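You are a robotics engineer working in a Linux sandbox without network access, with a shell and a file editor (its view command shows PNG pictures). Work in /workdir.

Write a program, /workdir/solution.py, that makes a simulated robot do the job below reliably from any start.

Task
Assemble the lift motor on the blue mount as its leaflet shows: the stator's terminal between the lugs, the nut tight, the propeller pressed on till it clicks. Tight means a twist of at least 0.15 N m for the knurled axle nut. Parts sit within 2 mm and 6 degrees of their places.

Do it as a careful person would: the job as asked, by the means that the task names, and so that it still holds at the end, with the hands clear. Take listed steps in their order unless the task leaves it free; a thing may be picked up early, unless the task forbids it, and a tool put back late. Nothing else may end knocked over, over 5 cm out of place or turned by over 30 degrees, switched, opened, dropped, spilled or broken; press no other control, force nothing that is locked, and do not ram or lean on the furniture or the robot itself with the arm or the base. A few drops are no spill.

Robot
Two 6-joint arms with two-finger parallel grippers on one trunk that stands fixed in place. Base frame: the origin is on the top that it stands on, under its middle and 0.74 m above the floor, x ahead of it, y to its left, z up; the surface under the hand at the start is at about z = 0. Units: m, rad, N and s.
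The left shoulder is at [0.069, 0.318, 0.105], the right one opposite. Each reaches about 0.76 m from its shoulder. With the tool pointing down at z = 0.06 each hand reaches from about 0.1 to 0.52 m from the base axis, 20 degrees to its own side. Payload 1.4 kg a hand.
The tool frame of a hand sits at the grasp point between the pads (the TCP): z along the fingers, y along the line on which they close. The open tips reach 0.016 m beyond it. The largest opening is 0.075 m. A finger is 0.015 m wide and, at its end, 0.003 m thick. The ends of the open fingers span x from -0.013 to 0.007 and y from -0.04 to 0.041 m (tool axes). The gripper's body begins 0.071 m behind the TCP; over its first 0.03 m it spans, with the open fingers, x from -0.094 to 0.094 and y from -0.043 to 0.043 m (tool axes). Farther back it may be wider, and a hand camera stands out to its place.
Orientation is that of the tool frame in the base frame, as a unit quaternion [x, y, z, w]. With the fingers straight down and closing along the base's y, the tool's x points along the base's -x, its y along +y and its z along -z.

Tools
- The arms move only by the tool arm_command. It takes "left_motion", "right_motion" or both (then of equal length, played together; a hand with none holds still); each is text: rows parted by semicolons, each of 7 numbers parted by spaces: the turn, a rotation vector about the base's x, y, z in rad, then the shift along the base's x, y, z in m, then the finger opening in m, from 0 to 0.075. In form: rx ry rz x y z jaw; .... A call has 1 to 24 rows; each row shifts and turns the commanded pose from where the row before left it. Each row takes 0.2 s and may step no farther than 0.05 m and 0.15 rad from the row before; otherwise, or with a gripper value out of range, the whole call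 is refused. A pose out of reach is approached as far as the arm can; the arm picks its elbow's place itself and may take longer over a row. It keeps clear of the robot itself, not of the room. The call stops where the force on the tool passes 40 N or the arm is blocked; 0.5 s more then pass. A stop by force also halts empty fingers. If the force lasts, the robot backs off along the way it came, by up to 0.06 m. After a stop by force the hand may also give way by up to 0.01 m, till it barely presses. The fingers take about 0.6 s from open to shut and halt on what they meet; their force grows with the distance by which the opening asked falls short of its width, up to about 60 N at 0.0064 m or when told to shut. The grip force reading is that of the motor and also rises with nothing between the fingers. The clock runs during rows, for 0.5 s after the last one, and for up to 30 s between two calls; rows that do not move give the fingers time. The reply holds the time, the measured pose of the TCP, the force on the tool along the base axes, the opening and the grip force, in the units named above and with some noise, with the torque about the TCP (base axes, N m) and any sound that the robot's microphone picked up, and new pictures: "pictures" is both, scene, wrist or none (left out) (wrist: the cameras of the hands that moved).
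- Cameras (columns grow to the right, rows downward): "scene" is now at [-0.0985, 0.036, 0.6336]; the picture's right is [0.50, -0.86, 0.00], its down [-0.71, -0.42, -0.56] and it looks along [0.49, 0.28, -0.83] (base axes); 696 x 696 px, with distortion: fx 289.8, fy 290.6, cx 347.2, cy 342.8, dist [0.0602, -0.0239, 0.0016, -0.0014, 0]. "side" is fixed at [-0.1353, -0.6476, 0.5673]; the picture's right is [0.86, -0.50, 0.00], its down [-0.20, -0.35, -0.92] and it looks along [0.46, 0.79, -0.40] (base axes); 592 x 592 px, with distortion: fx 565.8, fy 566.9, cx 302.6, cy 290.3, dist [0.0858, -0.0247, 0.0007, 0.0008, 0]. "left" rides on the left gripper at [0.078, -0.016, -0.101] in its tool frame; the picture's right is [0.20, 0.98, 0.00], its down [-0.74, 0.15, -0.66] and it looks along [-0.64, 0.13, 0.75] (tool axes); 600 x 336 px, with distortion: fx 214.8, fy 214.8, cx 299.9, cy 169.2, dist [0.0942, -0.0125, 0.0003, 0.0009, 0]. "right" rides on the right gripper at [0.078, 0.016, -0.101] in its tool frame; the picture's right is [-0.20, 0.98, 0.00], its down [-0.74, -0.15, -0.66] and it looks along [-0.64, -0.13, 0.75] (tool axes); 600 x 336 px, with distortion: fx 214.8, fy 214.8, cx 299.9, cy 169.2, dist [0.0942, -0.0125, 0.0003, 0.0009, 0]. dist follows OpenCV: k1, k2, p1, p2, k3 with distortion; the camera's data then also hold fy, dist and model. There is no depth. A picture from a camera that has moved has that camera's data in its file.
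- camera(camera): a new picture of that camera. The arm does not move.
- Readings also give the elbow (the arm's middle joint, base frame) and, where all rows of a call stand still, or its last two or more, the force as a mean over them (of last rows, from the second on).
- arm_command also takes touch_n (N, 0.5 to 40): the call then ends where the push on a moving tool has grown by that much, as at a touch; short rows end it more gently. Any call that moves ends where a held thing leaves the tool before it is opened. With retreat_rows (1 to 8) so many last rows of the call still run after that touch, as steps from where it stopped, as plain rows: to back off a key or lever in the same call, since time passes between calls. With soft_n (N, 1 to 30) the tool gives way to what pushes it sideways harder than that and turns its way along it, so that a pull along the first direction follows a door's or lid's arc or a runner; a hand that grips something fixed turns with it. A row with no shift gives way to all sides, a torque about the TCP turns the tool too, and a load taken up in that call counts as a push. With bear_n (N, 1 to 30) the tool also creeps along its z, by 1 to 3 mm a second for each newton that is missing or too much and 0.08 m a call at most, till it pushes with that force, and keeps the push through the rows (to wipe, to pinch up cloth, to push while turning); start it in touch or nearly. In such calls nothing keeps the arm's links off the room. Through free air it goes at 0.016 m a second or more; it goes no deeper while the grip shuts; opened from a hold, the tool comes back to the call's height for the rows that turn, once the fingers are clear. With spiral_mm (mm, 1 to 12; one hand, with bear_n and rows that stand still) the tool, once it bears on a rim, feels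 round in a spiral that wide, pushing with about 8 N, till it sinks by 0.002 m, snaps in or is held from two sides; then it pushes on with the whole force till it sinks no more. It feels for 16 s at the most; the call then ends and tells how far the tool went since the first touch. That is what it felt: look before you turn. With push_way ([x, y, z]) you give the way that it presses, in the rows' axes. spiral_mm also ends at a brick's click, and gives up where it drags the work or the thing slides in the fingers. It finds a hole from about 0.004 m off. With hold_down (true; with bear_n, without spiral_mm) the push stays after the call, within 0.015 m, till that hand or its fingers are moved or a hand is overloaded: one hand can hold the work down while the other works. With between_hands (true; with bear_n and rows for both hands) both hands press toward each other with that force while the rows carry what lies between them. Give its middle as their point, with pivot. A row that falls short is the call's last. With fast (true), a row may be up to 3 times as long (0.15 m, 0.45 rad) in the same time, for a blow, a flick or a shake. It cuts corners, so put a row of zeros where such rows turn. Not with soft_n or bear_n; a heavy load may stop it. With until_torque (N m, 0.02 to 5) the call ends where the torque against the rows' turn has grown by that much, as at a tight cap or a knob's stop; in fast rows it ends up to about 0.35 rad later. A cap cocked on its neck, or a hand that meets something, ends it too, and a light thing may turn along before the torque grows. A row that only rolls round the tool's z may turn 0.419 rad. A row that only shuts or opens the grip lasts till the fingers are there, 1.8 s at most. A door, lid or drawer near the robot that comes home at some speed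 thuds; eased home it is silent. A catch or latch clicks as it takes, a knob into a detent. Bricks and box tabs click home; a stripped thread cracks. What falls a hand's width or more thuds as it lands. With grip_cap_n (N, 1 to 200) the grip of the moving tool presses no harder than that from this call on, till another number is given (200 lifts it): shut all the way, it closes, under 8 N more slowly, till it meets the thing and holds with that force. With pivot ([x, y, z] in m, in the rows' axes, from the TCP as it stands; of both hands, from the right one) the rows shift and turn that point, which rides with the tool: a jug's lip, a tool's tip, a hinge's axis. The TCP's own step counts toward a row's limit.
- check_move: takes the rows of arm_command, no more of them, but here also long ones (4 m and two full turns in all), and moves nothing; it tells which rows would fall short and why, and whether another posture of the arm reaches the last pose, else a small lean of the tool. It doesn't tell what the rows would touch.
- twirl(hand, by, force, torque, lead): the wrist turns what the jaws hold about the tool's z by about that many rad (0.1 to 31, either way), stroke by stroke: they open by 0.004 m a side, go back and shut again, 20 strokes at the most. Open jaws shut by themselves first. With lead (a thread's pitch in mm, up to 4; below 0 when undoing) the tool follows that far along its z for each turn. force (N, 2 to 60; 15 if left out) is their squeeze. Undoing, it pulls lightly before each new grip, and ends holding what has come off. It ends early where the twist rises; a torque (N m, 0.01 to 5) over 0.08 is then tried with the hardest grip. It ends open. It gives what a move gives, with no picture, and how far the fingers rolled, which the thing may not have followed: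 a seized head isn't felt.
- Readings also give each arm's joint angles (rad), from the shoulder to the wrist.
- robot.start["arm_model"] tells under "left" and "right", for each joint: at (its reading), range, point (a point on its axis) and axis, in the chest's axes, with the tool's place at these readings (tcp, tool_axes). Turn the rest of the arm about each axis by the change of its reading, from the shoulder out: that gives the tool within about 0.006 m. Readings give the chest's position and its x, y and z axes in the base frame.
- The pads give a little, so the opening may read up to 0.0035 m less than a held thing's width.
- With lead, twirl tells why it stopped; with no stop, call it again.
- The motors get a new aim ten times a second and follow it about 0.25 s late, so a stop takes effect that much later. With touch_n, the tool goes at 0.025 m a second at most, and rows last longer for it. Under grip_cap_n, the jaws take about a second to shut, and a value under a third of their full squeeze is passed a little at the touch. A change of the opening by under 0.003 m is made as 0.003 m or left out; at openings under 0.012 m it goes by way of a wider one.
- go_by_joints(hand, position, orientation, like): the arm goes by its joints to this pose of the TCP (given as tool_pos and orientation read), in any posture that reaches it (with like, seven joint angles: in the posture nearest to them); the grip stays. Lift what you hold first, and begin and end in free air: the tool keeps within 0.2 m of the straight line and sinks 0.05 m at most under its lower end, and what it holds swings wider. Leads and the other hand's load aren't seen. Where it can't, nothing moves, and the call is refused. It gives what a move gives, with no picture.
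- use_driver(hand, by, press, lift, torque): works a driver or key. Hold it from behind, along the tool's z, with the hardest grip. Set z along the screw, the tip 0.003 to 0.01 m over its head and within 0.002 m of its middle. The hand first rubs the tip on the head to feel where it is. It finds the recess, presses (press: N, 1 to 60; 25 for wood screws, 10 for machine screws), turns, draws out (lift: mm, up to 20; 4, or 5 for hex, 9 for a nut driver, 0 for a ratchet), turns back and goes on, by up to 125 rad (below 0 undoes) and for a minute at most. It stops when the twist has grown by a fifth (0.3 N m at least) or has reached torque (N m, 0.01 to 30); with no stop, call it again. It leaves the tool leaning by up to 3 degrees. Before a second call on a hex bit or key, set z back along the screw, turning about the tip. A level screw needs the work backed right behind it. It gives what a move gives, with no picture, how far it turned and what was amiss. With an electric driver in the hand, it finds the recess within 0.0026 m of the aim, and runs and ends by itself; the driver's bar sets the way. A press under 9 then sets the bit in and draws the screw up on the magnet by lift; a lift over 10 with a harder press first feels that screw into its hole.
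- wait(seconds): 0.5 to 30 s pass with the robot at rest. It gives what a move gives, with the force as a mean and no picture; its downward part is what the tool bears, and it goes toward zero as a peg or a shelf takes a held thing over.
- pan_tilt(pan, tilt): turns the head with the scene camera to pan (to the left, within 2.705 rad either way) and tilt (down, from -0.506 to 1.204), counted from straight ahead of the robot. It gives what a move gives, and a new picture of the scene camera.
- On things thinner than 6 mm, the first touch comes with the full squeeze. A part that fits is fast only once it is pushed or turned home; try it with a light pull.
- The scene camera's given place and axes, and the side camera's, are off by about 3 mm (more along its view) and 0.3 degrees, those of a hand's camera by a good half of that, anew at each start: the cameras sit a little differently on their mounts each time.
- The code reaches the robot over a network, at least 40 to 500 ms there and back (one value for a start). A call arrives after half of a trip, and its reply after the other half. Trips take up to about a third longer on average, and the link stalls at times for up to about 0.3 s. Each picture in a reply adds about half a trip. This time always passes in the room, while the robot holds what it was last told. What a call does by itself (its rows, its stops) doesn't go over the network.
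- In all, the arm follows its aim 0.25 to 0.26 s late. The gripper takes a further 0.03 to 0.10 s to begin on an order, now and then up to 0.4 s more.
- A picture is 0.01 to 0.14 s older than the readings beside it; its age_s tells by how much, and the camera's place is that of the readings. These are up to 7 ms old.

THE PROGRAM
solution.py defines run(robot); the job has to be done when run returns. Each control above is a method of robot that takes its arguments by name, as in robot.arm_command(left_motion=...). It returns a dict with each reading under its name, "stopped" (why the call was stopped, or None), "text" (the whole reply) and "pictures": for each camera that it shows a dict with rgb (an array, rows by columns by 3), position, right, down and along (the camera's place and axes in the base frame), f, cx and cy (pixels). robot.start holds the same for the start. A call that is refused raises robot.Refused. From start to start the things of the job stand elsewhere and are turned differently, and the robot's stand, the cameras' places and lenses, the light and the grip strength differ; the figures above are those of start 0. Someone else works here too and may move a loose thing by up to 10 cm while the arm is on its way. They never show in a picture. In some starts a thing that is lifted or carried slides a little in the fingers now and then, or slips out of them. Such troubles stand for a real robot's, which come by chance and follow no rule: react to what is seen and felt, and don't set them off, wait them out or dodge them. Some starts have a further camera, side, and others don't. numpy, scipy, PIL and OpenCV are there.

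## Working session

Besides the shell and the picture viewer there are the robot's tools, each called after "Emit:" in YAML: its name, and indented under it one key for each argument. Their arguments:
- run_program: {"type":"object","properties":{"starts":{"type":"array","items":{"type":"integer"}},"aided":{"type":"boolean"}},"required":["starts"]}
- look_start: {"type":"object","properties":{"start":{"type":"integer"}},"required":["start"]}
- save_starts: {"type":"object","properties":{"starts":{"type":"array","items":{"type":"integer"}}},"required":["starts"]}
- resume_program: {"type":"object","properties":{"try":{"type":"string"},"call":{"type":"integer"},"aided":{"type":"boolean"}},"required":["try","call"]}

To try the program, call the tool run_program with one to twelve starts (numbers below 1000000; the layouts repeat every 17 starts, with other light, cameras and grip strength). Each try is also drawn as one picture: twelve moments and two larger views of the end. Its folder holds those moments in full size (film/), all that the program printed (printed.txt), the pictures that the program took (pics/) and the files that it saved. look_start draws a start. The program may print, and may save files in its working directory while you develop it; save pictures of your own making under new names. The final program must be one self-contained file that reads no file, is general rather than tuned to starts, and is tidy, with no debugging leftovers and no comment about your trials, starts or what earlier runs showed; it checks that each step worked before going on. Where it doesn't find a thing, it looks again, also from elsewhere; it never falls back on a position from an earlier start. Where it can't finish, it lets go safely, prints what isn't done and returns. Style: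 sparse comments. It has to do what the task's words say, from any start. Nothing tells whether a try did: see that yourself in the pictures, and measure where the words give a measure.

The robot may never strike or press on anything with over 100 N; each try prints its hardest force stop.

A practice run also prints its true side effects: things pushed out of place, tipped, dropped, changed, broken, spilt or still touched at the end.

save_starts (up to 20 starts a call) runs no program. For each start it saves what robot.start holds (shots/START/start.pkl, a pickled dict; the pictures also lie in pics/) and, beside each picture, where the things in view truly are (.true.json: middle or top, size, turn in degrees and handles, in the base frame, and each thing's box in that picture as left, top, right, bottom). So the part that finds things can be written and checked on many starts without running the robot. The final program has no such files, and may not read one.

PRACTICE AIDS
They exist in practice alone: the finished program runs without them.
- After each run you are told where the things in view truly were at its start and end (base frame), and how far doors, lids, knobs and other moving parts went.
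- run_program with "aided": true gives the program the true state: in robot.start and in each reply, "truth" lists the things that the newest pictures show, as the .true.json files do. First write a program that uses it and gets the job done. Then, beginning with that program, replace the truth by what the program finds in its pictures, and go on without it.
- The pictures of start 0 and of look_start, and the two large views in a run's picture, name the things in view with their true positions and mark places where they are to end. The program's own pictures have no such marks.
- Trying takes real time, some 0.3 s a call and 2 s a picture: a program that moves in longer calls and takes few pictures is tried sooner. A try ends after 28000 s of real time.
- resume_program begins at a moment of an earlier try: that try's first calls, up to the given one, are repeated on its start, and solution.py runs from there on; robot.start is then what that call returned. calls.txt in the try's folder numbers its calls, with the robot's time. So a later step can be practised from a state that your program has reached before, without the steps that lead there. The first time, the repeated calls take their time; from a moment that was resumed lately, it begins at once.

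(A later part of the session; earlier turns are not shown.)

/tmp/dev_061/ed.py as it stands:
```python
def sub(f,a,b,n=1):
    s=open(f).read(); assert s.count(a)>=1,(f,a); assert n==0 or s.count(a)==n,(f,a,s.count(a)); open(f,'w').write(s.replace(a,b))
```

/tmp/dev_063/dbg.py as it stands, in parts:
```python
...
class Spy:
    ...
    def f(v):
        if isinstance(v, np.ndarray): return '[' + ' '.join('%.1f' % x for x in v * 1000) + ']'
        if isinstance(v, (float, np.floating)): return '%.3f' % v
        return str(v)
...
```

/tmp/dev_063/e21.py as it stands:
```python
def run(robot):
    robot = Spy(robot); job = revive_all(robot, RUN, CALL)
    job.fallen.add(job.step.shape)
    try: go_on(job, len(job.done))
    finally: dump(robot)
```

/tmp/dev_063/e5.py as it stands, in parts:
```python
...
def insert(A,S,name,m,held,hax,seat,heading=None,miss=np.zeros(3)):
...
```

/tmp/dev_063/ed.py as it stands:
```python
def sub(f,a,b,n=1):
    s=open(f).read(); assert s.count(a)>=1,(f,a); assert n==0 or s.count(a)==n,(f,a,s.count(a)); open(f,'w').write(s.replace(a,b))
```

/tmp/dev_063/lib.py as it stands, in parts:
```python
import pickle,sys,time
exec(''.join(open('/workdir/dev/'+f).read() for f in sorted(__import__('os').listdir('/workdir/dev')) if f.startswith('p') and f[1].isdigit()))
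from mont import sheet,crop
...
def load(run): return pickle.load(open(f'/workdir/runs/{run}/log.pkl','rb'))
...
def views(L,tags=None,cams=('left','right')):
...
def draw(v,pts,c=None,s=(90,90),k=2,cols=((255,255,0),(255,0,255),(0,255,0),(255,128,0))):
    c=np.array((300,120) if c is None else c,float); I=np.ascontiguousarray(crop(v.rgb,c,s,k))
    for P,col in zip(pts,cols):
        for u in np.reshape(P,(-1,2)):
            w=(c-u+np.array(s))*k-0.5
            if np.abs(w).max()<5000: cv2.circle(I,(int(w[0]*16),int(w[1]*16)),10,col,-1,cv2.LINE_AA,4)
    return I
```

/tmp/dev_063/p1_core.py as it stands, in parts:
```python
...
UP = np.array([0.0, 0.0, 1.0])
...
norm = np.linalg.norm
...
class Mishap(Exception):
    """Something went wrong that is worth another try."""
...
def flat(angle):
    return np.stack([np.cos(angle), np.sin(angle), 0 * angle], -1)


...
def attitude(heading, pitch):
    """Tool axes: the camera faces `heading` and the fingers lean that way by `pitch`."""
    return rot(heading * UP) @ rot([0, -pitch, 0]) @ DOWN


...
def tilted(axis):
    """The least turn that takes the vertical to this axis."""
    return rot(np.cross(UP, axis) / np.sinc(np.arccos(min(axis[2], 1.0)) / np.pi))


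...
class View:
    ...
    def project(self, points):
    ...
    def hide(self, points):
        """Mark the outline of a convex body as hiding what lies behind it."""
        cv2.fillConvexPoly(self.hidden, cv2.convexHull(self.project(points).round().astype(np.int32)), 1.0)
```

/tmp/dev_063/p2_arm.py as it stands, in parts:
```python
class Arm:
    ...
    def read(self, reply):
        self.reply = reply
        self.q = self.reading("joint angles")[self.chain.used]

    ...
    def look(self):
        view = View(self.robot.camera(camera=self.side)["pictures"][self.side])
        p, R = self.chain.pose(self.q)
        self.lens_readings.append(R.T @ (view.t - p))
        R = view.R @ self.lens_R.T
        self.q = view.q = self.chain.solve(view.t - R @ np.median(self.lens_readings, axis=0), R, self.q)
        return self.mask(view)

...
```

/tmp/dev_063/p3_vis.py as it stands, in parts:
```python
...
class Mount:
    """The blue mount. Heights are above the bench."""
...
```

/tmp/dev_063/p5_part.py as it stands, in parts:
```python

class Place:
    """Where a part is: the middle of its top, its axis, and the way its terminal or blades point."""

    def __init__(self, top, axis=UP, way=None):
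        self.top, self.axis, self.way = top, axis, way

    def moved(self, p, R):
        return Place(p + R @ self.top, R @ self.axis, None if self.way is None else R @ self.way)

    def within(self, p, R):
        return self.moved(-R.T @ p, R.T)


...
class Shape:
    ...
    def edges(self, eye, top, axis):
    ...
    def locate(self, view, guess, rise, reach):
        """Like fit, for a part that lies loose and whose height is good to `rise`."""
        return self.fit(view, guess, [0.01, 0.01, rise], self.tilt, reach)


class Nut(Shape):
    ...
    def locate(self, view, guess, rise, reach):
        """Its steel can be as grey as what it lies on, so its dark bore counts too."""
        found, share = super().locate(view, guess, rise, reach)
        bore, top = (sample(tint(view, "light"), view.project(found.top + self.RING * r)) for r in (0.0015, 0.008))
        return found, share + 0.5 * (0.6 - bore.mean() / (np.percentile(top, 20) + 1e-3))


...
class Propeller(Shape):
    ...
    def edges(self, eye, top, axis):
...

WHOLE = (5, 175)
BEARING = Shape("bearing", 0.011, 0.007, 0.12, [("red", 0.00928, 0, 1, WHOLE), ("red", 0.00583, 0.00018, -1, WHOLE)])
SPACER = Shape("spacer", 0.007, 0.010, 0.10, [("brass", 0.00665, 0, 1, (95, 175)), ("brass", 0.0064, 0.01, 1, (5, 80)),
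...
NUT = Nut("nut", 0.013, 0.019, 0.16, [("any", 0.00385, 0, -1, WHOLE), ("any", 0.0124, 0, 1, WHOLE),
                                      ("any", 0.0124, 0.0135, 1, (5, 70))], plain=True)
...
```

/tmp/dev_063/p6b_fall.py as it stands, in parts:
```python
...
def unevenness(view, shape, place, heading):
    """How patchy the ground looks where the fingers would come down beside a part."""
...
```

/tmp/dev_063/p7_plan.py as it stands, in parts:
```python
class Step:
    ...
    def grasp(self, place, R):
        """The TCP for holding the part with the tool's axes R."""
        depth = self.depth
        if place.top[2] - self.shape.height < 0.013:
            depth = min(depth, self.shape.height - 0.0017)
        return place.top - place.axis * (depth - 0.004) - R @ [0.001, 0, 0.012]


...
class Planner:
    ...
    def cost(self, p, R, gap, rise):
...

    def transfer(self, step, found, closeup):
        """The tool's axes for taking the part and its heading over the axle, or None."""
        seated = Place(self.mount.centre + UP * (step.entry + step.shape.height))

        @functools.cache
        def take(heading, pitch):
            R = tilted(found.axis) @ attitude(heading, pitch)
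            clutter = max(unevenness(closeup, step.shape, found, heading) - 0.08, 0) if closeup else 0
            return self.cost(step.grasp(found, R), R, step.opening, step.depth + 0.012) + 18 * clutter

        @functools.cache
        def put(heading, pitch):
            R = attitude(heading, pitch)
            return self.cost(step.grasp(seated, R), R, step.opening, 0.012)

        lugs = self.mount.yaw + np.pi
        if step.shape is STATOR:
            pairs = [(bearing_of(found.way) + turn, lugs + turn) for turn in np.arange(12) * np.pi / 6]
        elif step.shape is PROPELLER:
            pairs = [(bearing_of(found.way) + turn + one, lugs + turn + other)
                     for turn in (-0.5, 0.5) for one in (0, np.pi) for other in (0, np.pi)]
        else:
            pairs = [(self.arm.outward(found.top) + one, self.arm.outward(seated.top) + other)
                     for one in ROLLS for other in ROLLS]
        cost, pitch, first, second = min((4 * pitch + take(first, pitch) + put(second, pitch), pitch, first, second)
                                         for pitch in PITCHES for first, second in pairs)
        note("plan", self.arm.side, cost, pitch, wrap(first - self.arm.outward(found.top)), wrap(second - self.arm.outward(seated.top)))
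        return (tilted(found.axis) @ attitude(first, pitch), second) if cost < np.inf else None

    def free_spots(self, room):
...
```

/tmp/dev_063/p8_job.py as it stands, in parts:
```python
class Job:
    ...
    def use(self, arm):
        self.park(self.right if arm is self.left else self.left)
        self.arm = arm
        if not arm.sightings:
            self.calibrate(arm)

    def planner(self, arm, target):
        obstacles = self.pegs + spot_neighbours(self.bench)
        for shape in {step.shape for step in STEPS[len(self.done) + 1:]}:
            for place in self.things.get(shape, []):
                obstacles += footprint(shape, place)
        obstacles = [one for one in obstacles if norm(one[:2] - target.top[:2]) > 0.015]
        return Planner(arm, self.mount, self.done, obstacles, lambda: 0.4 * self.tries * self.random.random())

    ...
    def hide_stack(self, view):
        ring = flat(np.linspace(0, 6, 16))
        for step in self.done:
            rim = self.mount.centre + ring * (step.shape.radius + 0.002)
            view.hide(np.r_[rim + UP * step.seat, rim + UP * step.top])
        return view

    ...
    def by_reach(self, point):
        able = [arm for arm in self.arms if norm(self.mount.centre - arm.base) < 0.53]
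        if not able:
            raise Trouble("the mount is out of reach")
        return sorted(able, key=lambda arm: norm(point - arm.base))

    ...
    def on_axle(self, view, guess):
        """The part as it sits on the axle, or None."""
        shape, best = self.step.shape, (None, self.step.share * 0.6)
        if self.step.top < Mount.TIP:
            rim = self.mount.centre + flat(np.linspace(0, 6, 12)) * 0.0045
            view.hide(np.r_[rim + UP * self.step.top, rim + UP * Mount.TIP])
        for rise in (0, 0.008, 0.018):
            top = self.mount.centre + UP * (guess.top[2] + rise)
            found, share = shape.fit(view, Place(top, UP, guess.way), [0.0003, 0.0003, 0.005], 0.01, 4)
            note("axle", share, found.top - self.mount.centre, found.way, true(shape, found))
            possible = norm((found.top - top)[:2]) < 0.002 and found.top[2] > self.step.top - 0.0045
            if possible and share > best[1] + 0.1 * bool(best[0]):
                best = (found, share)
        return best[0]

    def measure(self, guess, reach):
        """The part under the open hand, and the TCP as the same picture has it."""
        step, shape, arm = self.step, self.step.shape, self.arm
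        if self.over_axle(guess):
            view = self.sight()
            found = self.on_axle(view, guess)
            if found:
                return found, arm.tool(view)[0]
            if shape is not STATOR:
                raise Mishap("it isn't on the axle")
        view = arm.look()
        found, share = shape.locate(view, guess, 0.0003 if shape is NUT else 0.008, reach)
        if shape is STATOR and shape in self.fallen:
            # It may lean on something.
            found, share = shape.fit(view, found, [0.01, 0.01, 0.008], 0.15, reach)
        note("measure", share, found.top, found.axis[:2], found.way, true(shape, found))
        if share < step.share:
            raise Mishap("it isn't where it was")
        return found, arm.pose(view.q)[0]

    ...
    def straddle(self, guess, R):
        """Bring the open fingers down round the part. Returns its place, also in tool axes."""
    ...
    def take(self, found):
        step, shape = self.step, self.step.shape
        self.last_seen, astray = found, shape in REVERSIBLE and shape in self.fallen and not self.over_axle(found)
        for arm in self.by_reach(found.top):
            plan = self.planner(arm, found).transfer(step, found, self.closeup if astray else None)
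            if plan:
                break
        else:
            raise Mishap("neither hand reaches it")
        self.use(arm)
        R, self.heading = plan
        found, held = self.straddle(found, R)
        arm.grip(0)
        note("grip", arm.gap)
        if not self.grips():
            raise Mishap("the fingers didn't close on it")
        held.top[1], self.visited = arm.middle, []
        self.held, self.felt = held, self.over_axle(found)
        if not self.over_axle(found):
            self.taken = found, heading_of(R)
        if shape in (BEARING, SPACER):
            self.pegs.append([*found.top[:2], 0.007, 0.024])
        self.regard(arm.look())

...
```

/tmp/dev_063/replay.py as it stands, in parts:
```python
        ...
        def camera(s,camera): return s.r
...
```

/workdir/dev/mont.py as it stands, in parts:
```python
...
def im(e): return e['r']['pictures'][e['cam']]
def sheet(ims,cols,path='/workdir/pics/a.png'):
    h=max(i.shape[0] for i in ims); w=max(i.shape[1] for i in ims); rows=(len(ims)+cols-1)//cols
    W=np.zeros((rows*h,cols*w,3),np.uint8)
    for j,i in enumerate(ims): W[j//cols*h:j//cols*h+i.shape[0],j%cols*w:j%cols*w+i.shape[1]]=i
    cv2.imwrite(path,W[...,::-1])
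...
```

Emit:
run_program:
  starts: [251,252,253,254,255,256,257,258,259,260]
  aided: true

```text
start 251: the program ran to its end; ended at 179 s after 125 calls; force stops 0; side effects: none; picture: runs/064_start251/film.png
truly, at the start (base frame, m): ball bearing middle [0.273, -0.097, 0.022], turned 72.0 degrees; ball bearing middle [0.33, -0.115, 0.022], turned 72.0 degrees; brass bearing spacer middle [0.256, -0.15, 0.023], turned 72.0 degrees; copper-wound stator middle [0.354, -0.213, 0.019], turned 151.0 degrees; rotor bell middle [0.101, -0.148, 0.014], turned 122.0 degrees; knurled axle nut middle [0.412, -0.236, 0.018], turned 72.0 degrees; spinner propeller middle [0.263, 0.176, 0.02], turned 82.0 degrees; white motor arm middle [0.38, -0.42, 0.039], turned 90.0 degrees; red motor arm middle [0.324, -0.42, 0.039], turned 90.0 degrees; top plate middle [0.462, -0.42, 0.023], turned 0.0 degrees; motor parts board middle [0.345, -0.167, 0.012], turned -108.0 degrees; arm board middle [0.347, -0.42, 0.009], turned -90.0 degrees; white motor arm middle [0.268, -0.42, 0.039], turned 90.0 degrees; red motor arm middle [0.212, -0.42, 0.039], turned 90.0 degrees; lift motor leaflet middle [0.596, 0.0, 0.133], turned -90.0 degrees; quadcopter hub plate middle [0.325, -0.72, 0.024], turned -90.0 degrees
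truly, at the end (base frame, m): ball bearing middle [0.273, -0.098, 0.022], turned 72.0 degrees; ball bearing middle [0.317, 0.0, 0.039], turned 90.0 degrees; brass bearing spacer middle [0.317, 0.0, 0.047], turned -70.0 degrees; copper-wound stator middle [0.354, -0.214, 0.019], turned 151.0 degrees; rotor bell middle [0.101, -0.148, 0.014], turned 122.0 degrees; knurled axle nut middle [0.413, -0.236, 0.018], turned 72.0 degrees; spinner propeller middle [0.263, 0.176, 0.02], turned 82.0 degrees; red motor arm middle [0.324, -0.42, 0.039], turned 90.0 degrees; white motor arm middle [0.268, -0.42, 0.039], turned 90.0 degrees; white motor arm middle [0.38, -0.42, 0.039], turned 90.0 degrees; red motor arm middle [0.212, -0.42, 0.039], turned 90.0 degrees; arm board middle [0.347, -0.42, 0.009], turned -90.0 degrees; top plate middle [0.462, -0.42, 0.023], turned 0.0 degrees; motor parts board middle [0.345, -0.168, 0.012], turned -108.0 degrees; quadcopter hub plate middle [0.325, -0.72, 0.024], turned -90.0 degrees; quadcopter leaflet middle [0.596, -0.72, 0.133], turned -90.0 degrees
FAILED STOP, RECOVERED
[('spac', 71)]

start 252: the program ran to its end; ended at 175 s after 100 calls; force stops 0; side effects: none; picture: runs/064_start252/film.png
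truly, at the start (base frame, m): ball bearing middle [0.182, -0.076, 0.022], turned 92.0 degrees; ball bearing middle [0.242, -0.074, 0.022], turned 92.0 degrees; brass bearing spacer middle [0.184, -0.131, 0.023], turned 92.0 degrees; copper-wound stator middle [0.262, -0.15, 0.019], turned -88.0 degrees; rotor bell middle [0.509, -0.137, 0.014], turned -65.0 degrees; knurled axle nut middle [0.348, -0.116, 0.018], turned 61.0 degrees; spinner propeller middle [0.322, 0.2, 0.02], turned 120.0 degrees; red motor arm middle [0.374, -0.37, 0.039], turned 90.0 degrees; white motor arm middle [0.43, -0.37, 0.039], turned 90.0 degrees; white motor arm middle [0.318, -0.37, 0.039], turned 90.0 degrees; arm board middle [0.397, -0.37, 0.009], turned -90.0 degrees; top plate middle [0.512, -0.37, 0.023], turned 0.0 degrees; red motor arm middle [0.262, -0.37, 0.039], turned 90.0 degrees; motor parts board middle [0.273, -0.118, 0.012], turned -88.0 degrees; lift motor leaflet middle [0.647, 0.163, 0.133], turned -91.0 degrees; quadcopter hub plate middle [0.375, -0.67, 0.024], turned -90.0 degrees
truly, at the end (base frame, m): ball bearing middle [0.182, -0.076, 0.022], turned 92.0 degrees; ball bearing middle [0.367, 0.05, 0.039], turned 173.0 degrees; brass bearing spacer middle [0.184, -0.131, 0.023], turned 92.0 degrees; copper-wound stator middle [0.262, -0.15, 0.019], turned -88.0 degrees; rotor bell middle [0.509, -0.137, 0.014], turned -65.0 degrees; knurled axle nut middle [0.348, -0.116, 0.018], turned 61.0 degrees; spinner propeller middle [0.322, 0.2, 0.02], turned 120.0 degrees; white motor arm middle [0.318, -0.37, 0.039], turned 90.0 degrees; red motor arm middle [0.374, -0.37, 0.039], turned 90.0 degrees; red motor arm middle [0.262, -0.37, 0.039], turned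 90.0 degrees; white motor arm middle [0.43, -0.37, 0.039], turned 90.0 degrees; arm board middle [0.397, -0.37, 0.009], turned -90.0 degrees; top plate middle [0.512, -0.37, 0.023], turned 0.0 degrees; quadcopter hub plate middle [0.375, -0.67, 0.024], turned -90.0 degrees; motor parts board middle [0.273, -0.118, 0.012], turned -88.0 degrees; red signal plug middle [-0.088, 0.311, 0.007], turned 0.0 degrees
FAILED STOP, RECOVERED
[('bear', 99)]

start 253: the program ran to its end; ended at 206 s after 125 calls; force stops 0; side effects: none; picture: runs/064_start253/film.png
truly, at the start (base frame, m): ball bearing middle [0.291, -0.095, 0.022], turned 95.0 degrees; ball bearing middle [0.351, -0.09, 0.022], turned 95.0 degrees; brass bearing spacer middle [0.296, -0.15, 0.023], turned 95.0 degrees; copper-wound stator middle [0.375, -0.165, 0.019], turned -85.0 degrees; rotor bell middle [0.115, -0.103, 0.014], turned -39.0 degrees; knurled axle nut middle [0.479, -0.149, 0.018], turned 161.0 degrees; spinner propeller middle [0.315, 0.205, 0.02], turned -110.0 degrees; red motor arm middle [0.374, -0.37, 0.039], turned 90.0 degrees; white motor arm middle [0.43, -0.37, 0.039], turned 90.0 degrees; white motor arm middle [0.318, -0.37, 0.039], turned 90.0 degrees; arm board middle [0.397, -0.37, 0.009], turned -90.0 degrees; top plate middle [0.512, -0.37, 0.023], turned 0.0 degrees; red motor arm middle [0.262, -0.37, 0.039], turned 90.0 degrees; motor parts board middle [0.385, -0.132, 0.012], turned -85.0 degrees; lift motor leaflet middle [0.637, 0.019, 0.133], turned -89.0 degrees; quadcopter hub plate middle [0.375, -0.67, 0.024], turned -90.0 degrees
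truly, at the end (base frame, m): ball bearing middle [0.291, -0.095, 0.022], turned 95.0 degrees; ball bearing middle [0.367, 0.05, 0.039], turned 109.0 degrees; brass bearing spacer middle [0.367, 0.05, 0.047], turned 98.0 degrees; copper-wound stator middle [0.375, -0.165, 0.019], turned -85.0 degrees; rotor bell middle [0.115, -0.103, 0.014], turned -39.0 degrees; knurled axle nut middle [0.479, -0.149, 0.018], turned 161.0 degrees; spinner propeller middle [0.315, 0.205, 0.02], turned -110.0 degrees; white motor arm middle [0.318, -0.37, 0.039], turned 90.0 degrees; red motor arm middle [0.374, -0.37, 0.039], turned 90.0 degrees; red motor arm middle [0.262, -0.37, 0.039], turned 90.0 degrees; white motor arm middle [0.43, -0.37, 0.039], turned 90.0 degrees; arm board middle [0.397, -0.37, 0.009], turned -90.0 degrees; top plate middle [0.512, -0.37, 0.023], turned 0.0 degrees; motor parts board middle [0.385, -0.132, 0.012], turned -85.0 degrees; quadcopter hub plate middle [0.375, -0.67, 0.024], turned -90.0 degrees; red signal plug middle [-0.088, 0.311, 0.007], turned 0.0 degrees
FAILED STOP, RECOVERED
[('spac', 62)]

start 254: the program ran to its end; ended at 186 s after 134 calls; force stops 0; side effects: none; picture: runs/064_start254/film.png
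truly, at the start (base frame, m): ball bearing middle [0.165, 0.244, 0.022], turned 85.0 degrees; ball bearing middle [0.225, 0.239, 0.022], turned 85.0 degrees; brass bearing spacer middle [0.161, 0.189, 0.023], turned 85.0 degrees; copper-wound stator middle [0.236, 0.161, 0.019], turned -95.0 degrees; rotor bell middle [0.338, 0.398, 0.018], turned -59.0 degrees; knurled axle nut middle [0.332, 0.14, 0.018], turned 85.0 degrees; spinner propeller middle [0.22, 0.511, 0.02], turned -98.0 degrees; quadcopter leaflet middle [0.546, -0.32, 0.133], turned -90.0 degrees; lift motor leaflet middle [0.539, 0.375, 0.133], turned -90.0 degrees; quadcopter hub plate middle [0.275, -0.32, 0.024], turned -90.0 degrees; motor parts board middle [0.251, 0.192, 0.012], turned -95.0 degrees; clip-in battery middle [0.422, -0.562, 0.021], turned -90.0 degrees; flight controller middle [0.362, -0.565, 0.016], turned -90.0 degrees; top plate middle [0.412, -0.02, 0.023], turned 0.0 degrees; white motor arm middle [0.33, -0.02, 0.039], turned 90.0 degrees; arm board middle [0.297, -0.02, 0.009], turned -90.0 degrees
truly, at the end (base frame, m): ball bearing middle [0.267, 0.4, 0.039], turned -164.0 degrees; ball bearing middle [0.225, 0.238, 0.022], turned 85.0 degrees; brass bearing spacer middle [0.267, 0.4, 0.047], turned 171.0 degrees; copper-wound stator middle [0.235, 0.16, 0.019], turned -95.0 degrees; rotor bell middle [0.338, 0.398, 0.018], turned -59.0 degrees; knurled axle nut middle [0.332, 0.139, 0.018], turned 85.0 degrees; spinner propeller middle [0.22, 0.511, 0.02], turned -98.0 degrees; quadcopter hub plate middle [0.275, -0.32, 0.024], turned -90.0 degrees; flight controller middle [0.362, -0.565, 0.016], turned -90.0 degrees; clip-in battery middle [0.422, -0.562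, 0.021], turned -90.0 degrees; quadcopter leaflet middle [0.546, -0.32, 0.133], turned -90.0 degrees; orange push-on propeller middle [0.307, -0.625, 0.022], turned 0.0 degrees; green push-on propeller middle [0.257, -0.625, 0.022], turned 0.0 degrees; gold thumb nut middle [0.362, -0.627, 0.019], turned 90.0 degrees; propeller board middle [0.297, -0.625, 0.014], turned -90.0 degrees; nose camera middle [0.427, -0.621, 0.023], turned -90.0 degrees
FAILED STOP, RECOVERED
[('spac', 88)]

start 255: the program ran to its end; ended at 136 s after 101 calls; force stops 0; side effects: none; picture: runs/064_start255/film.png
truly, at the start (base frame, m): ball bearing middle [0.211, 0.18, 0.022], turned 98.0 degrees; ball bearing middle [0.27, 0.188, 0.022], turned 98.0 degrees; brass bearing spacer middle [0.218, 0.126, 0.023], turned 98.0 degrees; copper-wound stator middle [0.3, 0.125, 0.019], turned 79.0 degrees; rotor bell middle [0.188, 0.401, 0.014], turned 139.0 degrees; knurled axle nut middle [0.396, 0.115, 0.018], turned 98.0 degrees; spinner propeller middle [0.303, 0.545, 0.02], turned -76.0 degrees; quadcopter hub plate middle [0.325, -0.37, 0.024], turned -90.0 degrees; quadcopter leaflet middle [0.596, -0.37, 0.133], turned -90.0 degrees; white motor arm middle [0.38, -0.07, 0.039], turned 90.0 degrees; arm board middle [0.347, -0.07, 0.009], turned -90.0 degrees; top plate middle [0.462, -0.07, 0.023], turned 0.0 degrees; red motor arm middle [0.324, -0.07, 0.039], turned 90.0 degrees; white motor arm middle [0.268, -0.07, 0.039], turned 90.0 degrees; red motor arm middle [0.212, -0.07, 0.039], turned 90.0 degrees; flight controller middle [0.412, -0.615, 0.016], turned -90.0 degrees
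truly, at the end (base frame, m): ball bearing middle [0.211, 0.18, 0.022], turned 98.0 degrees; ball bearing middle [0.317, 0.35, 0.039], turned 139.0 degrees; brass bearing spacer middle [0.317, 0.35, 0.047], turned 4.0 degrees; copper-wound stator middle [0.3, 0.125, 0.019], turned 78.0 degrees; rotor bell middle [0.188, 0.401, 0.014], turned 139.0 degrees; knurled axle nut middle [0.396, 0.115, 0.018], turned 98.0 degrees; spinner propeller middle [0.303, 0.545, 0.02], turned -76.0 degrees; quadcopter hub plate middle [0.325, -0.37, 0.024], turned -90.0 degrees; quadcopter leaflet middle [0.596, -0.37, 0.133], turned -90.0 degrees; clip-in battery middle [0.472, -0.612, 0.021], turned -90.0 degrees; green push-on propeller middle [0.307, -0.675, 0.022], turned 0.0 degrees; orange push-on propeller middle [0.357, -0.675, 0.022], turned 0.0 degrees; green push-on propeller middle [0.257, -0.675, 0.022], turned 0.0 degrees; propeller board middle [0.347, -0.675, 0.014], turned -90.0 degrees; orange push-on propeller middle [0.207, -0.675, 0.022], turned 0.0 degrees; arm board middle [0.347, -0.07, 0.009], turned -90.0 degrees
FAILED STOP, RECOVERED
[('spac', 58)]

start 256: the program ran to its end; ended at 302 s after 200 calls; force stops 0; side effects: none; picture: runs/064_start256/film.png
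truly, at the start (base frame, m): ball bearing middle [0.235, -0.082, 0.022], turned 69.0 degrees; ball bearing middle [0.292, -0.103, 0.022], turned 69.0 degrees; brass bearing spacer middle [0.216, -0.134, 0.023], turned 69.0 degrees; copper-wound stator middle [0.28, -0.181, 0.019], turned -111.0 degrees; rotor bell middle [0.434, -0.067, 0.014], turned -126.0 degrees; knurled axle nut middle [0.363, -0.202, 0.018], turned -50.0 degrees; spinner propeller middle [0.348, 0.217, 0.02], turned 49.0 degrees; red motor arm middle [0.374, -0.37, 0.039], turned 90.0 degrees; white motor arm middle [0.43, -0.37, 0.039], turned 90.0 degrees; white motor arm middle [0.318, -0.37, 0.039], turned 90.0 degrees; arm board middle [0.397, -0.37, 0.009], turned -90.0 degrees; top plate middle [0.512, -0.37, 0.023], turned 0.0 degrees; red motor arm middle [0.262, -0.37, 0.039], turned 90.0 degrees; motor parts board middle [0.304, -0.156, 0.012], turned -111.0 degrees; lift motor leaflet middle [0.612, 0.005, 0.133], turned -92.0 degrees; quadcopter hub plate middle [0.375, -0.67, 0.024], turned -90.0 degrees
truly, at the end (base frame, m): ball bearing middle [0.367, 0.05, 0.056], turned 64.0 degrees; ball bearing middle [0.367, 0.05, 0.039], turned 78.0 degrees; brass bearing spacer middle [0.367, 0.05, 0.047], turned 71.0 degrees; copper-wound stator middle [0.28, -0.181, 0.019], turned -111.0 degrees; rotor bell middle [0.434, -0.067, 0.014], turned -126.0 degrees; knurled axle nut middle [0.363, -0.202, 0.018], turned -50.0 degrees; spinner propeller middle [0.387, 0.28, 0.02], turned 49.0 degrees; white motor arm middle [0.318, -0.37, 0.039], turned 90.0 degrees; red motor arm middle [0.262, -0.37, 0.039], turned 90.0 degrees; red motor arm middle [0.374, -0.37, 0.039], turned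 90.0 degrees; arm board middle [0.397, -0.37, 0.009], turned -90.0 degrees; white motor arm middle [0.43, -0.37, 0.039], turned 90.0 degrees; top plate middle [0.512, -0.37, 0.023], turned 0.0 degrees; motor parts board middle [0.304, -0.156, 0.012], turned -111.0 degrees; quadcopter hub plate middle [0.375, -0.67, 0.024], turned -90.0 degrees; red signal plug middle [-0.088, 0.311, 0.007], turned 0.0 degrees
FAILED STOP, RECOVERED
[('bear', 91)]

start 257: the program ran to its end; ended at 138 s after 78 calls; force stops 0; side effects: none; picture: runs/064_start257/film.png
truly, at the start (base frame, m): ball bearing middle [0.206, 0.204, 0.022], turned 62.0 degrees; ball bearing middle [0.259, 0.176, 0.022], turned 62.0 degrees; brass bearing spacer middle [0.181, 0.156, 0.023], turned 62.0 degrees; copper-wound stator middle [0.248, 0.108, 0.019], turned 60.0 degrees; rotor bell middle [0.113, 0.04, 0.014], turned -107.0 degrees; knurled axle nut middle [0.352, 0.089, 0.018], turned -149.0 degrees; spinner propeller middle [0.318, 0.389, 0.02], turned 54.0 degrees; lift motor leaflet middle [0.579, 0.343, 0.133], turned -88.0 degrees; quadcopter hub plate middle [0.325, -0.42, 0.024], turned -90.0 degrees; white motor arm middle [0.38, -0.12, 0.039], turned 90.0 degrees; arm board middle [0.347, -0.12, 0.009], turned -90.0 degrees; top plate middle [0.462, -0.12, 0.023], turned 0.0 degrees; red motor arm middle [0.324, -0.12, 0.039], turned 90.0 degrees; quadcopter leaflet middle [0.596, -0.42, 0.133], turned -90.0 degrees; white motor arm middle [0.268, -0.12, 0.039], turned 90.0 degrees; motor parts board middle [0.265, 0.123, 0.012], turned -118.0 degrees
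truly, at the end (base frame, m): ball bearing middle [0.206, 0.204, 0.022], turned 62.0 degrees; ball bearing middle [0.317, 0.3, 0.039], turned 179.0 degrees; brass bearing spacer middle [0.181, 0.156, 0.023], turned 62.0 degrees; copper-wound stator middle [0.248, 0.108, 0.019], turned 60.0 degrees; rotor bell middle [0.113, 0.04, 0.014], turned -107.0 degrees; knurled axle nut middle [0.352, 0.089, 0.018], turned -149.0 degrees; spinner propeller middle [0.318, 0.389, 0.02], turned 54.0 degrees; quadcopter hub plate middle [0.325, -0.42, 0.024], turned -90.0 degrees; quadcopter leaflet middle [0.596, -0.42, 0.133], turned -90.0 degrees; arm board middle [0.347, -0.12, 0.009], turned -90.0 degrees; red motor arm middle [0.324, -0.12, 0.039], turned 90.0 degrees; white motor arm middle [0.268, -0.12, 0.039], turned 90.0 degrees; white motor arm middle [0.38, -0.12, 0.039], turned 90.0 degrees; red motor arm middle [0.212, -0.12, 0.039], turned 90.0 degrees; flight controller middle [0.412, -0.665, 0.016], turned -90.0 degrees; top plate middle [0.462, -0.12, 0.023], turned 0.0 degrees
FAILED STOP, RECOVERED
[('bear', 77)]

start 258: the program ran to its end; ended at 394 s after 181 calls; force stops 0; side effects: none; picture: runs/064_start258/film.png
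truly, at the start (base frame, m): ball bearing middle [0.307, -0.085, 0.022], turned 93.0 degrees; ball bearing middle [0.367, -0.083, 0.022], turned 93.0 degrees; brass bearing spacer middle [0.31, -0.14, 0.023], turned 93.0 degrees; copper-wound stator middle [0.388, -0.159, 0.019], turned -87.0 degrees; rotor bell middle [0.194, -0.111, 0.014], turned -178.0 degrees; knurled axle nut middle [0.486, -0.167, 0.018], turned 93.0 degrees; spinner propeller middle [0.241, 0.139, 0.02], turned -66.0 degrees; red motor arm middle [0.374, -0.37, 0.039], turned 90.0 degrees; white motor arm middle [0.43, -0.37, 0.039], turned 90.0 degrees; white motor arm middle [0.318, -0.37, 0.039], turned 90.0 degrees; arm board middle [0.397, -0.37, 0.009], turned -90.0 degrees; top plate middle [0.512, -0.37, 0.023], turned 0.0 degrees; red motor arm middle [0.262, -0.37, 0.039], turned 90.0 degrees; motor parts board middle [0.399, -0.126, 0.012], turned -87.0 degrees; lift motor leaflet middle [0.64, 0.013, 0.133], turned -91.0 degrees; quadcopter hub plate middle [0.375, -0.67, 0.024], turned -90.0 degrees
truly, at the end (base frame, m): ball bearing middle [0.367, 0.05, 0.039], turned 29.0 degrees; ball bearing middle [0.368, 0.007, 0.01], turned 105.0 degrees; brass bearing spacer middle [0.31, -0.14, 0.023], turned 92.0 degrees; copper-wound stator middle [0.388, -0.159, 0.019], turned -88.0 degrees; rotor bell middle [0.194, -0.111, 0.014], turned -178.0 degrees; knurled axle nut middle [0.486, -0.167, 0.018], turned 92.0 degrees; spinner propeller middle [0.241, 0.139, 0.02], turned -66.0 degrees; white motor arm middle [0.318, -0.37, 0.039], turned 90.0 degrees; red motor arm middle [0.262, -0.37, 0.039], turned 90.0 degrees; red motor arm middle [0.374, -0.37, 0.039], turned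 90.0 degrees; arm board middle [0.397, -0.37, 0.009], turned -90.0 degrees; white motor arm middle [0.43, -0.37, 0.039], turned 90.0 degrees; top plate middle [0.512, -0.37, 0.023], turned 0.0 degrees; quadcopter hub plate middle [0.375, -0.67, 0.024], turned -90.0 degrees; motor parts board middle [0.399, -0.126, 0.012], turned -88.0 degrees; red signal plug middle [-0.088, 0.311, 0.007], turned 0.0 degrees
FAILED STOP, RECOVERED
[('bear', 180)]

start 259: the program ran to its end; ended at 176 s after 124 calls; force stops 0; side effects: none; picture: runs/064_start259/film.png
truly, at the start (base frame, m): ball bearing middle [0.259, -0.103, 0.022], turned 95.0 degrees; ball bearing middle [0.318, -0.097, 0.022], turned 95.0 degrees; brass bearing spacer middle [0.264, -0.158, 0.023], turned 95.0 degrees; copper-wound stator middle [0.359, -0.187, 0.019], turned 96.0 degrees; rotor bell middle [0.493, -0.141, 0.019], turned -3.0 degrees; knurled axle nut middle [0.42, -0.163, 0.018], turned 6.0 degrees; spinner propeller middle [0.427, 0.141, 0.02], turned -151.0 degrees; red motor arm middle [0.374, -0.37, 0.039], turned 90.0 degrees; white motor arm middle [0.43, -0.37, 0.039], turned 90.0 degrees; white motor arm middle [0.318, -0.37, 0.039], turned 90.0 degrees; arm board middle [0.397, -0.37, 0.009], turned -90.0 degrees; top plate middle [0.512, -0.37, 0.023], turned 0.0 degrees; red motor arm middle [0.262, -0.37, 0.039], turned 90.0 degrees; motor parts board middle [0.352, -0.139, 0.012], turned -85.0 degrees; lift motor leaflet middle [0.64, 0.038, 0.133], turned -90.0 degrees; quadcopter hub plate middle [0.375, -0.67, 0.024], turned -90.0 degrees
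truly, at the end (base frame, m): ball bearing middle [0.259, -0.103, 0.022], turned 95.0 degrees; ball bearing middle [0.367, 0.05, 0.039], turned 106.0 degrees; brass bearing spacer middle [0.367, 0.05, 0.047], turned 116.0 degrees; copper-wound stator middle [0.359, -0.187, 0.019], turned 96.0 degrees; rotor bell middle [0.493, -0.141, 0.019], turned -3.0 degrees; knurled axle nut middle [0.42, -0.163, 0.018], turned 6.0 degrees; spinner propeller middle [0.427, 0.141, 0.02], turned -151.0 degrees; white motor arm middle [0.318, -0.37, 0.039], turned 90.0 degrees; red motor arm middle [0.262, -0.37, 0.039], turned 90.0 degrees; red motor arm middle [0.374, -0.37, 0.039], turned 90.0 degrees; arm board middle [0.397, -0.37, 0.009], turned -90.0 degrees; white motor arm middle [0.43, -0.37, 0.039], turned 90.0 degrees; top plate middle [0.512, -0.37, 0.023], turned 0.0 degrees; motor parts board middle [0.352, -0.139, 0.012], turned -85.0 degrees; quadcopter hub plate middle [0.375, -0.67, 0.024], turned -90.0 degrees; red signal plug middle [-0.088, 0.311, 0.007], turned 0.0 degrees
FAILED STOP, RECOVERED
[('spac', 58)]

start 260: the program ran to its end; ended at 138 s after 69 calls; force stops 0; side effects: none; picture: runs/064_start260/film.png
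truly, at the start (base frame, m): ball bearing middle [0.13, 0.178, 0.022], turned 75.0 degrees; ball bearing middle [0.188, 0.163, 0.022], turned 75.0 degrees; brass bearing spacer middle [0.116, 0.125, 0.023], turned 75.0 degrees; copper-wound stator middle [0.174, 0.083, 0.019], turned 160.0 degrees; rotor bell middle [0.322, 0.175, 0.019], turned 40.0 degrees; knurled axle nut middle [0.301, 0.056, 0.018], turned -24.0 degrees; spinner propeller middle [0.269, 0.403, 0.02], turned -119.0 degrees; lift motor leaflet middle [0.527, 0.217, 0.133], turned -91.0 degrees; quadcopter leaflet middle [0.546, -0.42, 0.133], turned -90.0 degrees; top plate middle [0.412, -0.12, 0.023], turned 0.0 degrees; quadcopter hub plate middle [0.275, -0.42, 0.024], turned -90.0 degrees; white motor arm middle [0.33, -0.12, 0.039], turned 90.0 degrees; arm board middle [0.297, -0.12, 0.009], turned -90.0 degrees; red motor arm middle [0.274, -0.12, 0.039], turned 90.0 degrees; white motor arm middle [0.218, -0.12, 0.039], turned 90.0 degrees; motor parts board middle [0.205, 0.111, 0.012], turned -105.0 degrees
truly, at the end (base frame, m): ball bearing middle [0.267, 0.3, 0.039], turned -170.0 degrees; ball bearing middle [0.188, 0.163, 0.022], turned 75.0 degrees; brass bearing spacer middle [0.116, 0.125, 0.023], turned 75.0 degrees; copper-wound stator middle [0.174, 0.084, 0.019], turned 160.0 degrees; rotor bell middle [0.322, 0.175, 0.019], turned 40.0 degrees; knurled axle nut middle [0.301, 0.056, 0.018], turned -24.0 degrees; spinner propeller middle [0.269, 0.403, 0.02], turned -119.0 degrees; quadcopter hub plate middle [0.275, -0.42, 0.024], turned -90.0 degrees; quadcopter leaflet middle [0.546, -0.42, 0.133], turned -90.0 degrees; arm board middle [0.297, -0.12, 0.009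], turned -90.0 degrees; white motor arm middle [0.33, -0.12, 0.039], turned 90.0 degrees; red motor arm middle [0.274, -0.12, 0.039], turned 90.0 degrees; flight controller middle [0.362, -0.665, 0.016], turned -90.0 degrees; white motor arm middle [0.218, -0.12, 0.039], turned 90.0 degrees; clip-in battery middle [0.422, -0.662, 0.021], turned -90.0 degrees; top plate middle [0.412, -0.12, 0.023], turned 0.0 degrees
FAILED STOP, RECOVERED
[('bear', 68)]
```

```bash
cd /workdir; awk '/DROP/{f=1} f' runs/064_start258/notes.txt | grep -v "held\| foot\|enter\|axle" | cut -c1-150 | head -70
```

```text
39 DROP [365.7 16.8 95.4]
39 MISHAP DROP
39 == bearing 1
49 lies 0.833 [365.4 14.7 8.0] 0.000 0.000 T(368 7 z6-13 t0 y105.0)
51 inspect 1 0.615 [364.5 15.0 14.1] None T(368 7 z6-13 t0 y105.0)
51 plan left 1.463 0.030 -0.800 0.400
54 measure 0.385 [365.2 16.0 15.1] [-0.4 0.0] None T(368 7 z6-13 t0 y105.0)
54 MISHAP it isn't where it was
54 == bearing 2
64 lies 0.840 [365.4 14.7 8.0] 0.000 0.000 T(368 7 z6-13 t0 y105.0)
66 inspect 1 0.731 [364.3 14.9 14.4] None T(368 7 z6-13 t0 y105.0)
66 plan left 1.933 0.030 -0.800 -0.400
69 measure 0.288 [365.2 15.8 14.9] [-0.7 -0.1] None T(368 7 z6-13 t0 y105.0)
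69 MISHAP it isn't where it was
69 == bearing 3
79 lies 0.849 [366.0 16.0 8.0] 0.000 0.000 T(368 7 z6-13 t0 y105.0)
81 inspect 1 0.731 [365.2 15.2 13.6] None T(368 7 z6-13 t0 y105.0)
81 plan left 1.195 0.030 -0.800 -0.200
84 measure 0.327 [364.9 15.7 14.7] [-0.5 -0.1] None T(368 7 z6-13 t0 y105.0)
84 MISHAP it isn't where it was
84 == bearing 4
94 lies 0.838 [365.3 15.3 8.0] 0.000 0.000 T(368 7 z6-13 t0 y105.0)
96 inspect 1 0.558 [365.4 15.3 13.5] None T(368 7 z6-13 t0 y105.0)
96 plan left 2.369 0.150 -0.800 0.800
99 measure 0.173 [362.5 14.7 14.9] [-0.2 0.1] None T(368 7 z6-13 t0 y105.0)
99 MISHAP it isn't where it was
99 == bearing 5
109 lies 0.785 [364.7 14.7 10.0] 0.000 0.000 T(368 7 z6-13 t0 y105.0)
111 inspect 1 0.635 [364.1 14.4 15.7] None T(368 7 z6-13 t0 y105.0)
111 plan left 2.029 0.150 -0.800 0.200
114 measure 0.288 [363.9 16.9 16.1] [-0.5 -0.1] None T(368 7 z6-13 t0 y105.0)
114 MISHAP it isn't where it was
114 == bearing 6
124 lies 0.841 [366.0 16.0 8.0] 0.000 0.000 T(368 7 z6-13 t0 y105.0)
126 inspect 1 0.558 [365.4 15.6 12.2] None T(368 7 z6-13 t0 y105.0)
126 plan left 3.800 0.030 -0.800 0.400
129 measure 0.327 [364.4 13.9 13.1] [-0.3 0.4] None T(368 7 z6-13 t0 y105.0)
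129 MISHAP it isn't where it was
129 == bearing 7
139 lies 0.329 [342.0 -48.0 30.0] 90.000 87.448 T(307 -85 z18-25 t0 y93.0)
145 lies 0.791 [303.3 -78.6 18.0] 0.000 0.000 T(307 -85 z18-25 t0 y93.0)
147 inspect 1 0.942 [304.0 -77.2 20.4] None T(307 -85 z18-25 t0 y93.0)
147 plan right 2.043 0.250 1.200 0.000
150 measure 1.000 [303.1 -78.3 20.6] [0.4 -0.6] None T(307 -85 z18-25 t0 y93.0)
150  miss [-1.6 -0.0 2.7]
152 measure 1.000 [302.4 -77.2 20.5] [1.0 -1.0] None T(307 -85 z18-25 t0 y93.0)
152  miss [-1.0 1.2 0.0]
154 measure 0.962 [302.9 -77.9 21.0] [0.9 -2.1] None T(307 -85 z18-25 t0 y93.0)
154  miss [-0.1 -0.2 0.8]
155 grip 0.020
176  lower [1.9 0.5 48.4] [4.1 4.0 1.0]
180 == spacer 0
```

```bash
cd /workdir/dev; cat > /tmp/g5.py <<'EOF'
import sys; sys.path.insert(0,'/workdir/dev')
from lib import *
L=load('064_start258'); arms,V=views(L); T=[]
for v in V:
    if v.i in (47,51,54,69,84,99,114,129):
        top=np.array([.365,.0155,.014]); f,s=BEARING.locate(v,Place(top),0.008,12)
        pts=[v.project(f.top+p) for _,p,_,_ in BEARING.edges(v.t,f.top,UP)]
        I=draw(v,pts,v.project(top),(42,36),4); cv2.putText(I,'%d %.2f'%(v.i,s),(5,20),0,.7,(255,255,0),2); T.append(I)
cv2.imwrite('/workdir/pics/a.png',np.vstack([np.hstack(T[:4]),np.hstack(T[4:])])[...,::-1])
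EOF
python /tmp/g5.py
```

```text
(no output)
```

View /workdir/pics/a.png

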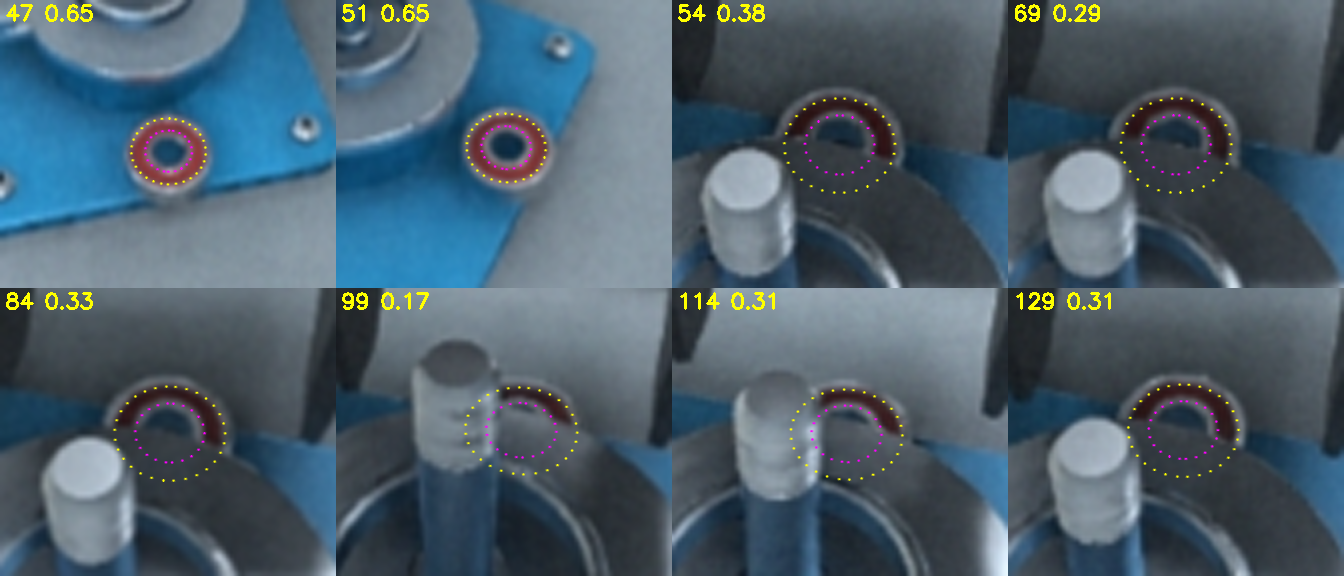

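```bash
cd /workdir/dev; cat > /tmp/ed3.py <<'EOF'
from ed import sub
sub('p7_plan.py','''    def transfer(self, step, found, closeup):
        """The tool's axes for taking the part and its heading over the axle, or None."""''','''    def hidden(self, point, p, R):
        """Whether the motor stands between a point and the hand's camera."""
        line = np.linspace(point, p + R @ self.arm.lens_t, 20)[:, None]
        inside = norm(line[..., :2] - self.motor[:, :2], axis=2) < self.motor[:, 2]
        return (inside & (line[..., 2] < self.motor[:, 3])).any()

    def transfer(self, step, found, closeup):
        """The cost of the best way, the tool's axes for taking the part, and its heading over the axle."""''')
sub('p7_plan.py','''            clutter = max(unevenness(closeup, step.shape, found, heading) - 0.08, 0) if closeup else 0
            return self.cost(step.grasp(found, R), R, step.opening, step.depth + 0.012) + 18 * clutter
''','''            p = step.grasp(found, R)
            clutter = max(unevenness(closeup, step.shape, found, heading) - 0.08, 0) if closeup else 0
            unseen = norm((found.top - seated.top)[:2]) > 0.02 and self.hidden(found.top, p, R)
            return self.cost(p, R, step.opening, step.depth + 0.012) + 18 * clutter + 2 * unseen
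''')
sub('p7_plan.py','''        return (tilted(found.axis) @ attitude(first, pitch), second) if cost < np.inf else None
''','''        return cost, tilted(found.axis) @ attitude(first, pitch), second
''')
sub('p8_job.py','''        for arm in self.by_reach(found.top):
            plan = self.planner(arm, found).transfer(step, found, self.closeup if astray else None)
            if plan:
                break
        else:
            raise Mishap("neither hand reaches it")
        self.use(arm)
        R, self.heading = plan
        found, held = self.straddle(found, R)
''','''        plans = []
        for arm in self.by_reach(found.top):
            cost, *plan = self.planner(arm, found).transfer(step, found, self.closeup if astray else None)
            plans.append((cost + 1.5 * len(plans), arm, *plan))
            if cost < (2.5 if shape in self.fallen else np.inf):
                break
        cost, arm, R, self.heading = min(plans, key=lambda plan: plan[0])
        if cost == np.inf:
            raise Mishap("neither hand reaches it")
        self.use(arm)
        # Until it has worked, this way of taking it counts as one that failed.
        arm.missed.append((step.grasp(found, R), R))
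        found, held = self.straddle(found, R)
''')
sub('p8_job.py','''        held.top[1], self.visited = arm.middle, []
''','''        arm.missed.pop()
        held.top[1], self.visited = arm.middle, []
''')
sub('p8_job.py','''        view = arm.look()
        found, share = shape.locate(view, guess, 0.0003 if shape is NUT else 0.008, reach)
''','''        view = arm.look()
        if guess.top[2] < Mount.FLANGE:
            self.hide_stack(view).hide(self.mount.centre + RING * Mount.FLANGE_R + UP * Mount.FLANGE)
        found, share = shape.locate(view, guess, 0.0003 if shape is NUT else 0.008, reach)
''')
sub('p8_job.py','''        ring = flat(np.linspace(0, 6, 16))
        for step in self.done:
            rim = self.mount.centre + ring * (step.shape.radius + 0.002)
''','''        for step in self.done:
            rim = self.mount.centre + RING * (step.shape.radius + 0.002)
''')
sub('p8_job.py','''self.mount.centre + flat(np.linspace(0, 6, 12)) * 0.0045''','''self.mount.centre + RING * 0.0045''')
sub('p5_part.py','''WHOLE = (5, 175)
''','''RING = flat(np.linspace(0, 6, 16))
WHOLE = (5, 175)
''')
EOF
PYTHONPATH=. python /tmp/ed3.py; grep -n "RING" p*.py; grep -h " plan " ../runs/06[03]*/notes.txt | awk '{print $4}' | sort -n | awk '{a[NR]=$1} END{print a[int(NR*.1)],a[int(NR*.5)],a[int(NR*.9)],a[NR]}'
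```

```text
p5_part.py:89:    RING = flat(np.linspace(0, 6, 12))
p5_part.py:94:        rim = view.project(found.top + self.RING * 0.0105)
p5_part.py:100:        bore, top = (sample(tint(view, "light"), view.project(found.top + self.RING * r)) for r in (0.0015, 0.008))
p5_part.py:166:RING = flat(np.linspace(0, 6, 16))
p5_part.py:168:BEARING = Shape("bearing", 0.011, 0.007, 0.12, [("red", 0.00928, 0, 1, WHOLE), ("red", 0.00583, 0.00018, -1, WHOLE)])
p6_spot.py:83:    if shape in (BEARING, SPACER):
p7_plan.py:26:    Step(BEARING, 0.82, 0.55, 0.48, 0.008, Mount.TIP, 0.047, 0.035),
p7_plan.py:28:    Step(BEARING, 0.82, 0.55, 0.48, 0.008, Mount.TIP, 0.054, 0.052),
p7_plan.py:34:REVERSIBLE = (BEARING, SPACER)
p8_job.py:105:            rim = self.mount.centre + RING * (step.shape.radius + 0.002)
p8_job.py:301:            rim = self.mount.centre + RING * 0.0045
p8_job.py:324:            self.hide_stack(view).hide(self.mount.centre + RING * Mount.FLANGE_R + UP * Mount.FLANGE)
p8_job.py:350:        if shape is BEARING:
p8_job.py:419:        if shape in (BEARING, SPACER):
p8_job.py:425:        if self.step.shape in (BEARING, SPACER):
p8_job.py:578:        if self.step.shape in (BEARING, SPACER):
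0.120 1.000 1.688 17.416
```

```bash
cd /workdir/dev; cat > /tmp/ed4.py <<'EOF'
from ed import sub
sub('p5_part.py','''RING = flat(np.linspace(0, 6, 16))
WHOLE''','WHOLE')
sub('p5_part.py','''    RING = flat(np.linspace(0, 6, 12))

''','')
s=open('p5_part.py').read().replace('self.RING','RING')
s=s.replace('class Place:','RING = flat(np.linspace(0, 6, 16))\n\n\nclass Place:',1)
open('p5_part.py','w').write(s)
EOF
PYTHONPATH=. python /tmp/ed4.py; head -8 p5_part.py; /tmp/go.sh e21.py "RUN,CALL='064_start258',39"
```

```text
RING = flat(np.linspace(0, 6, 16))


class Place:
    """Where a part is: the middle of its top, its axis, and the way its terminal or blades point."""
```

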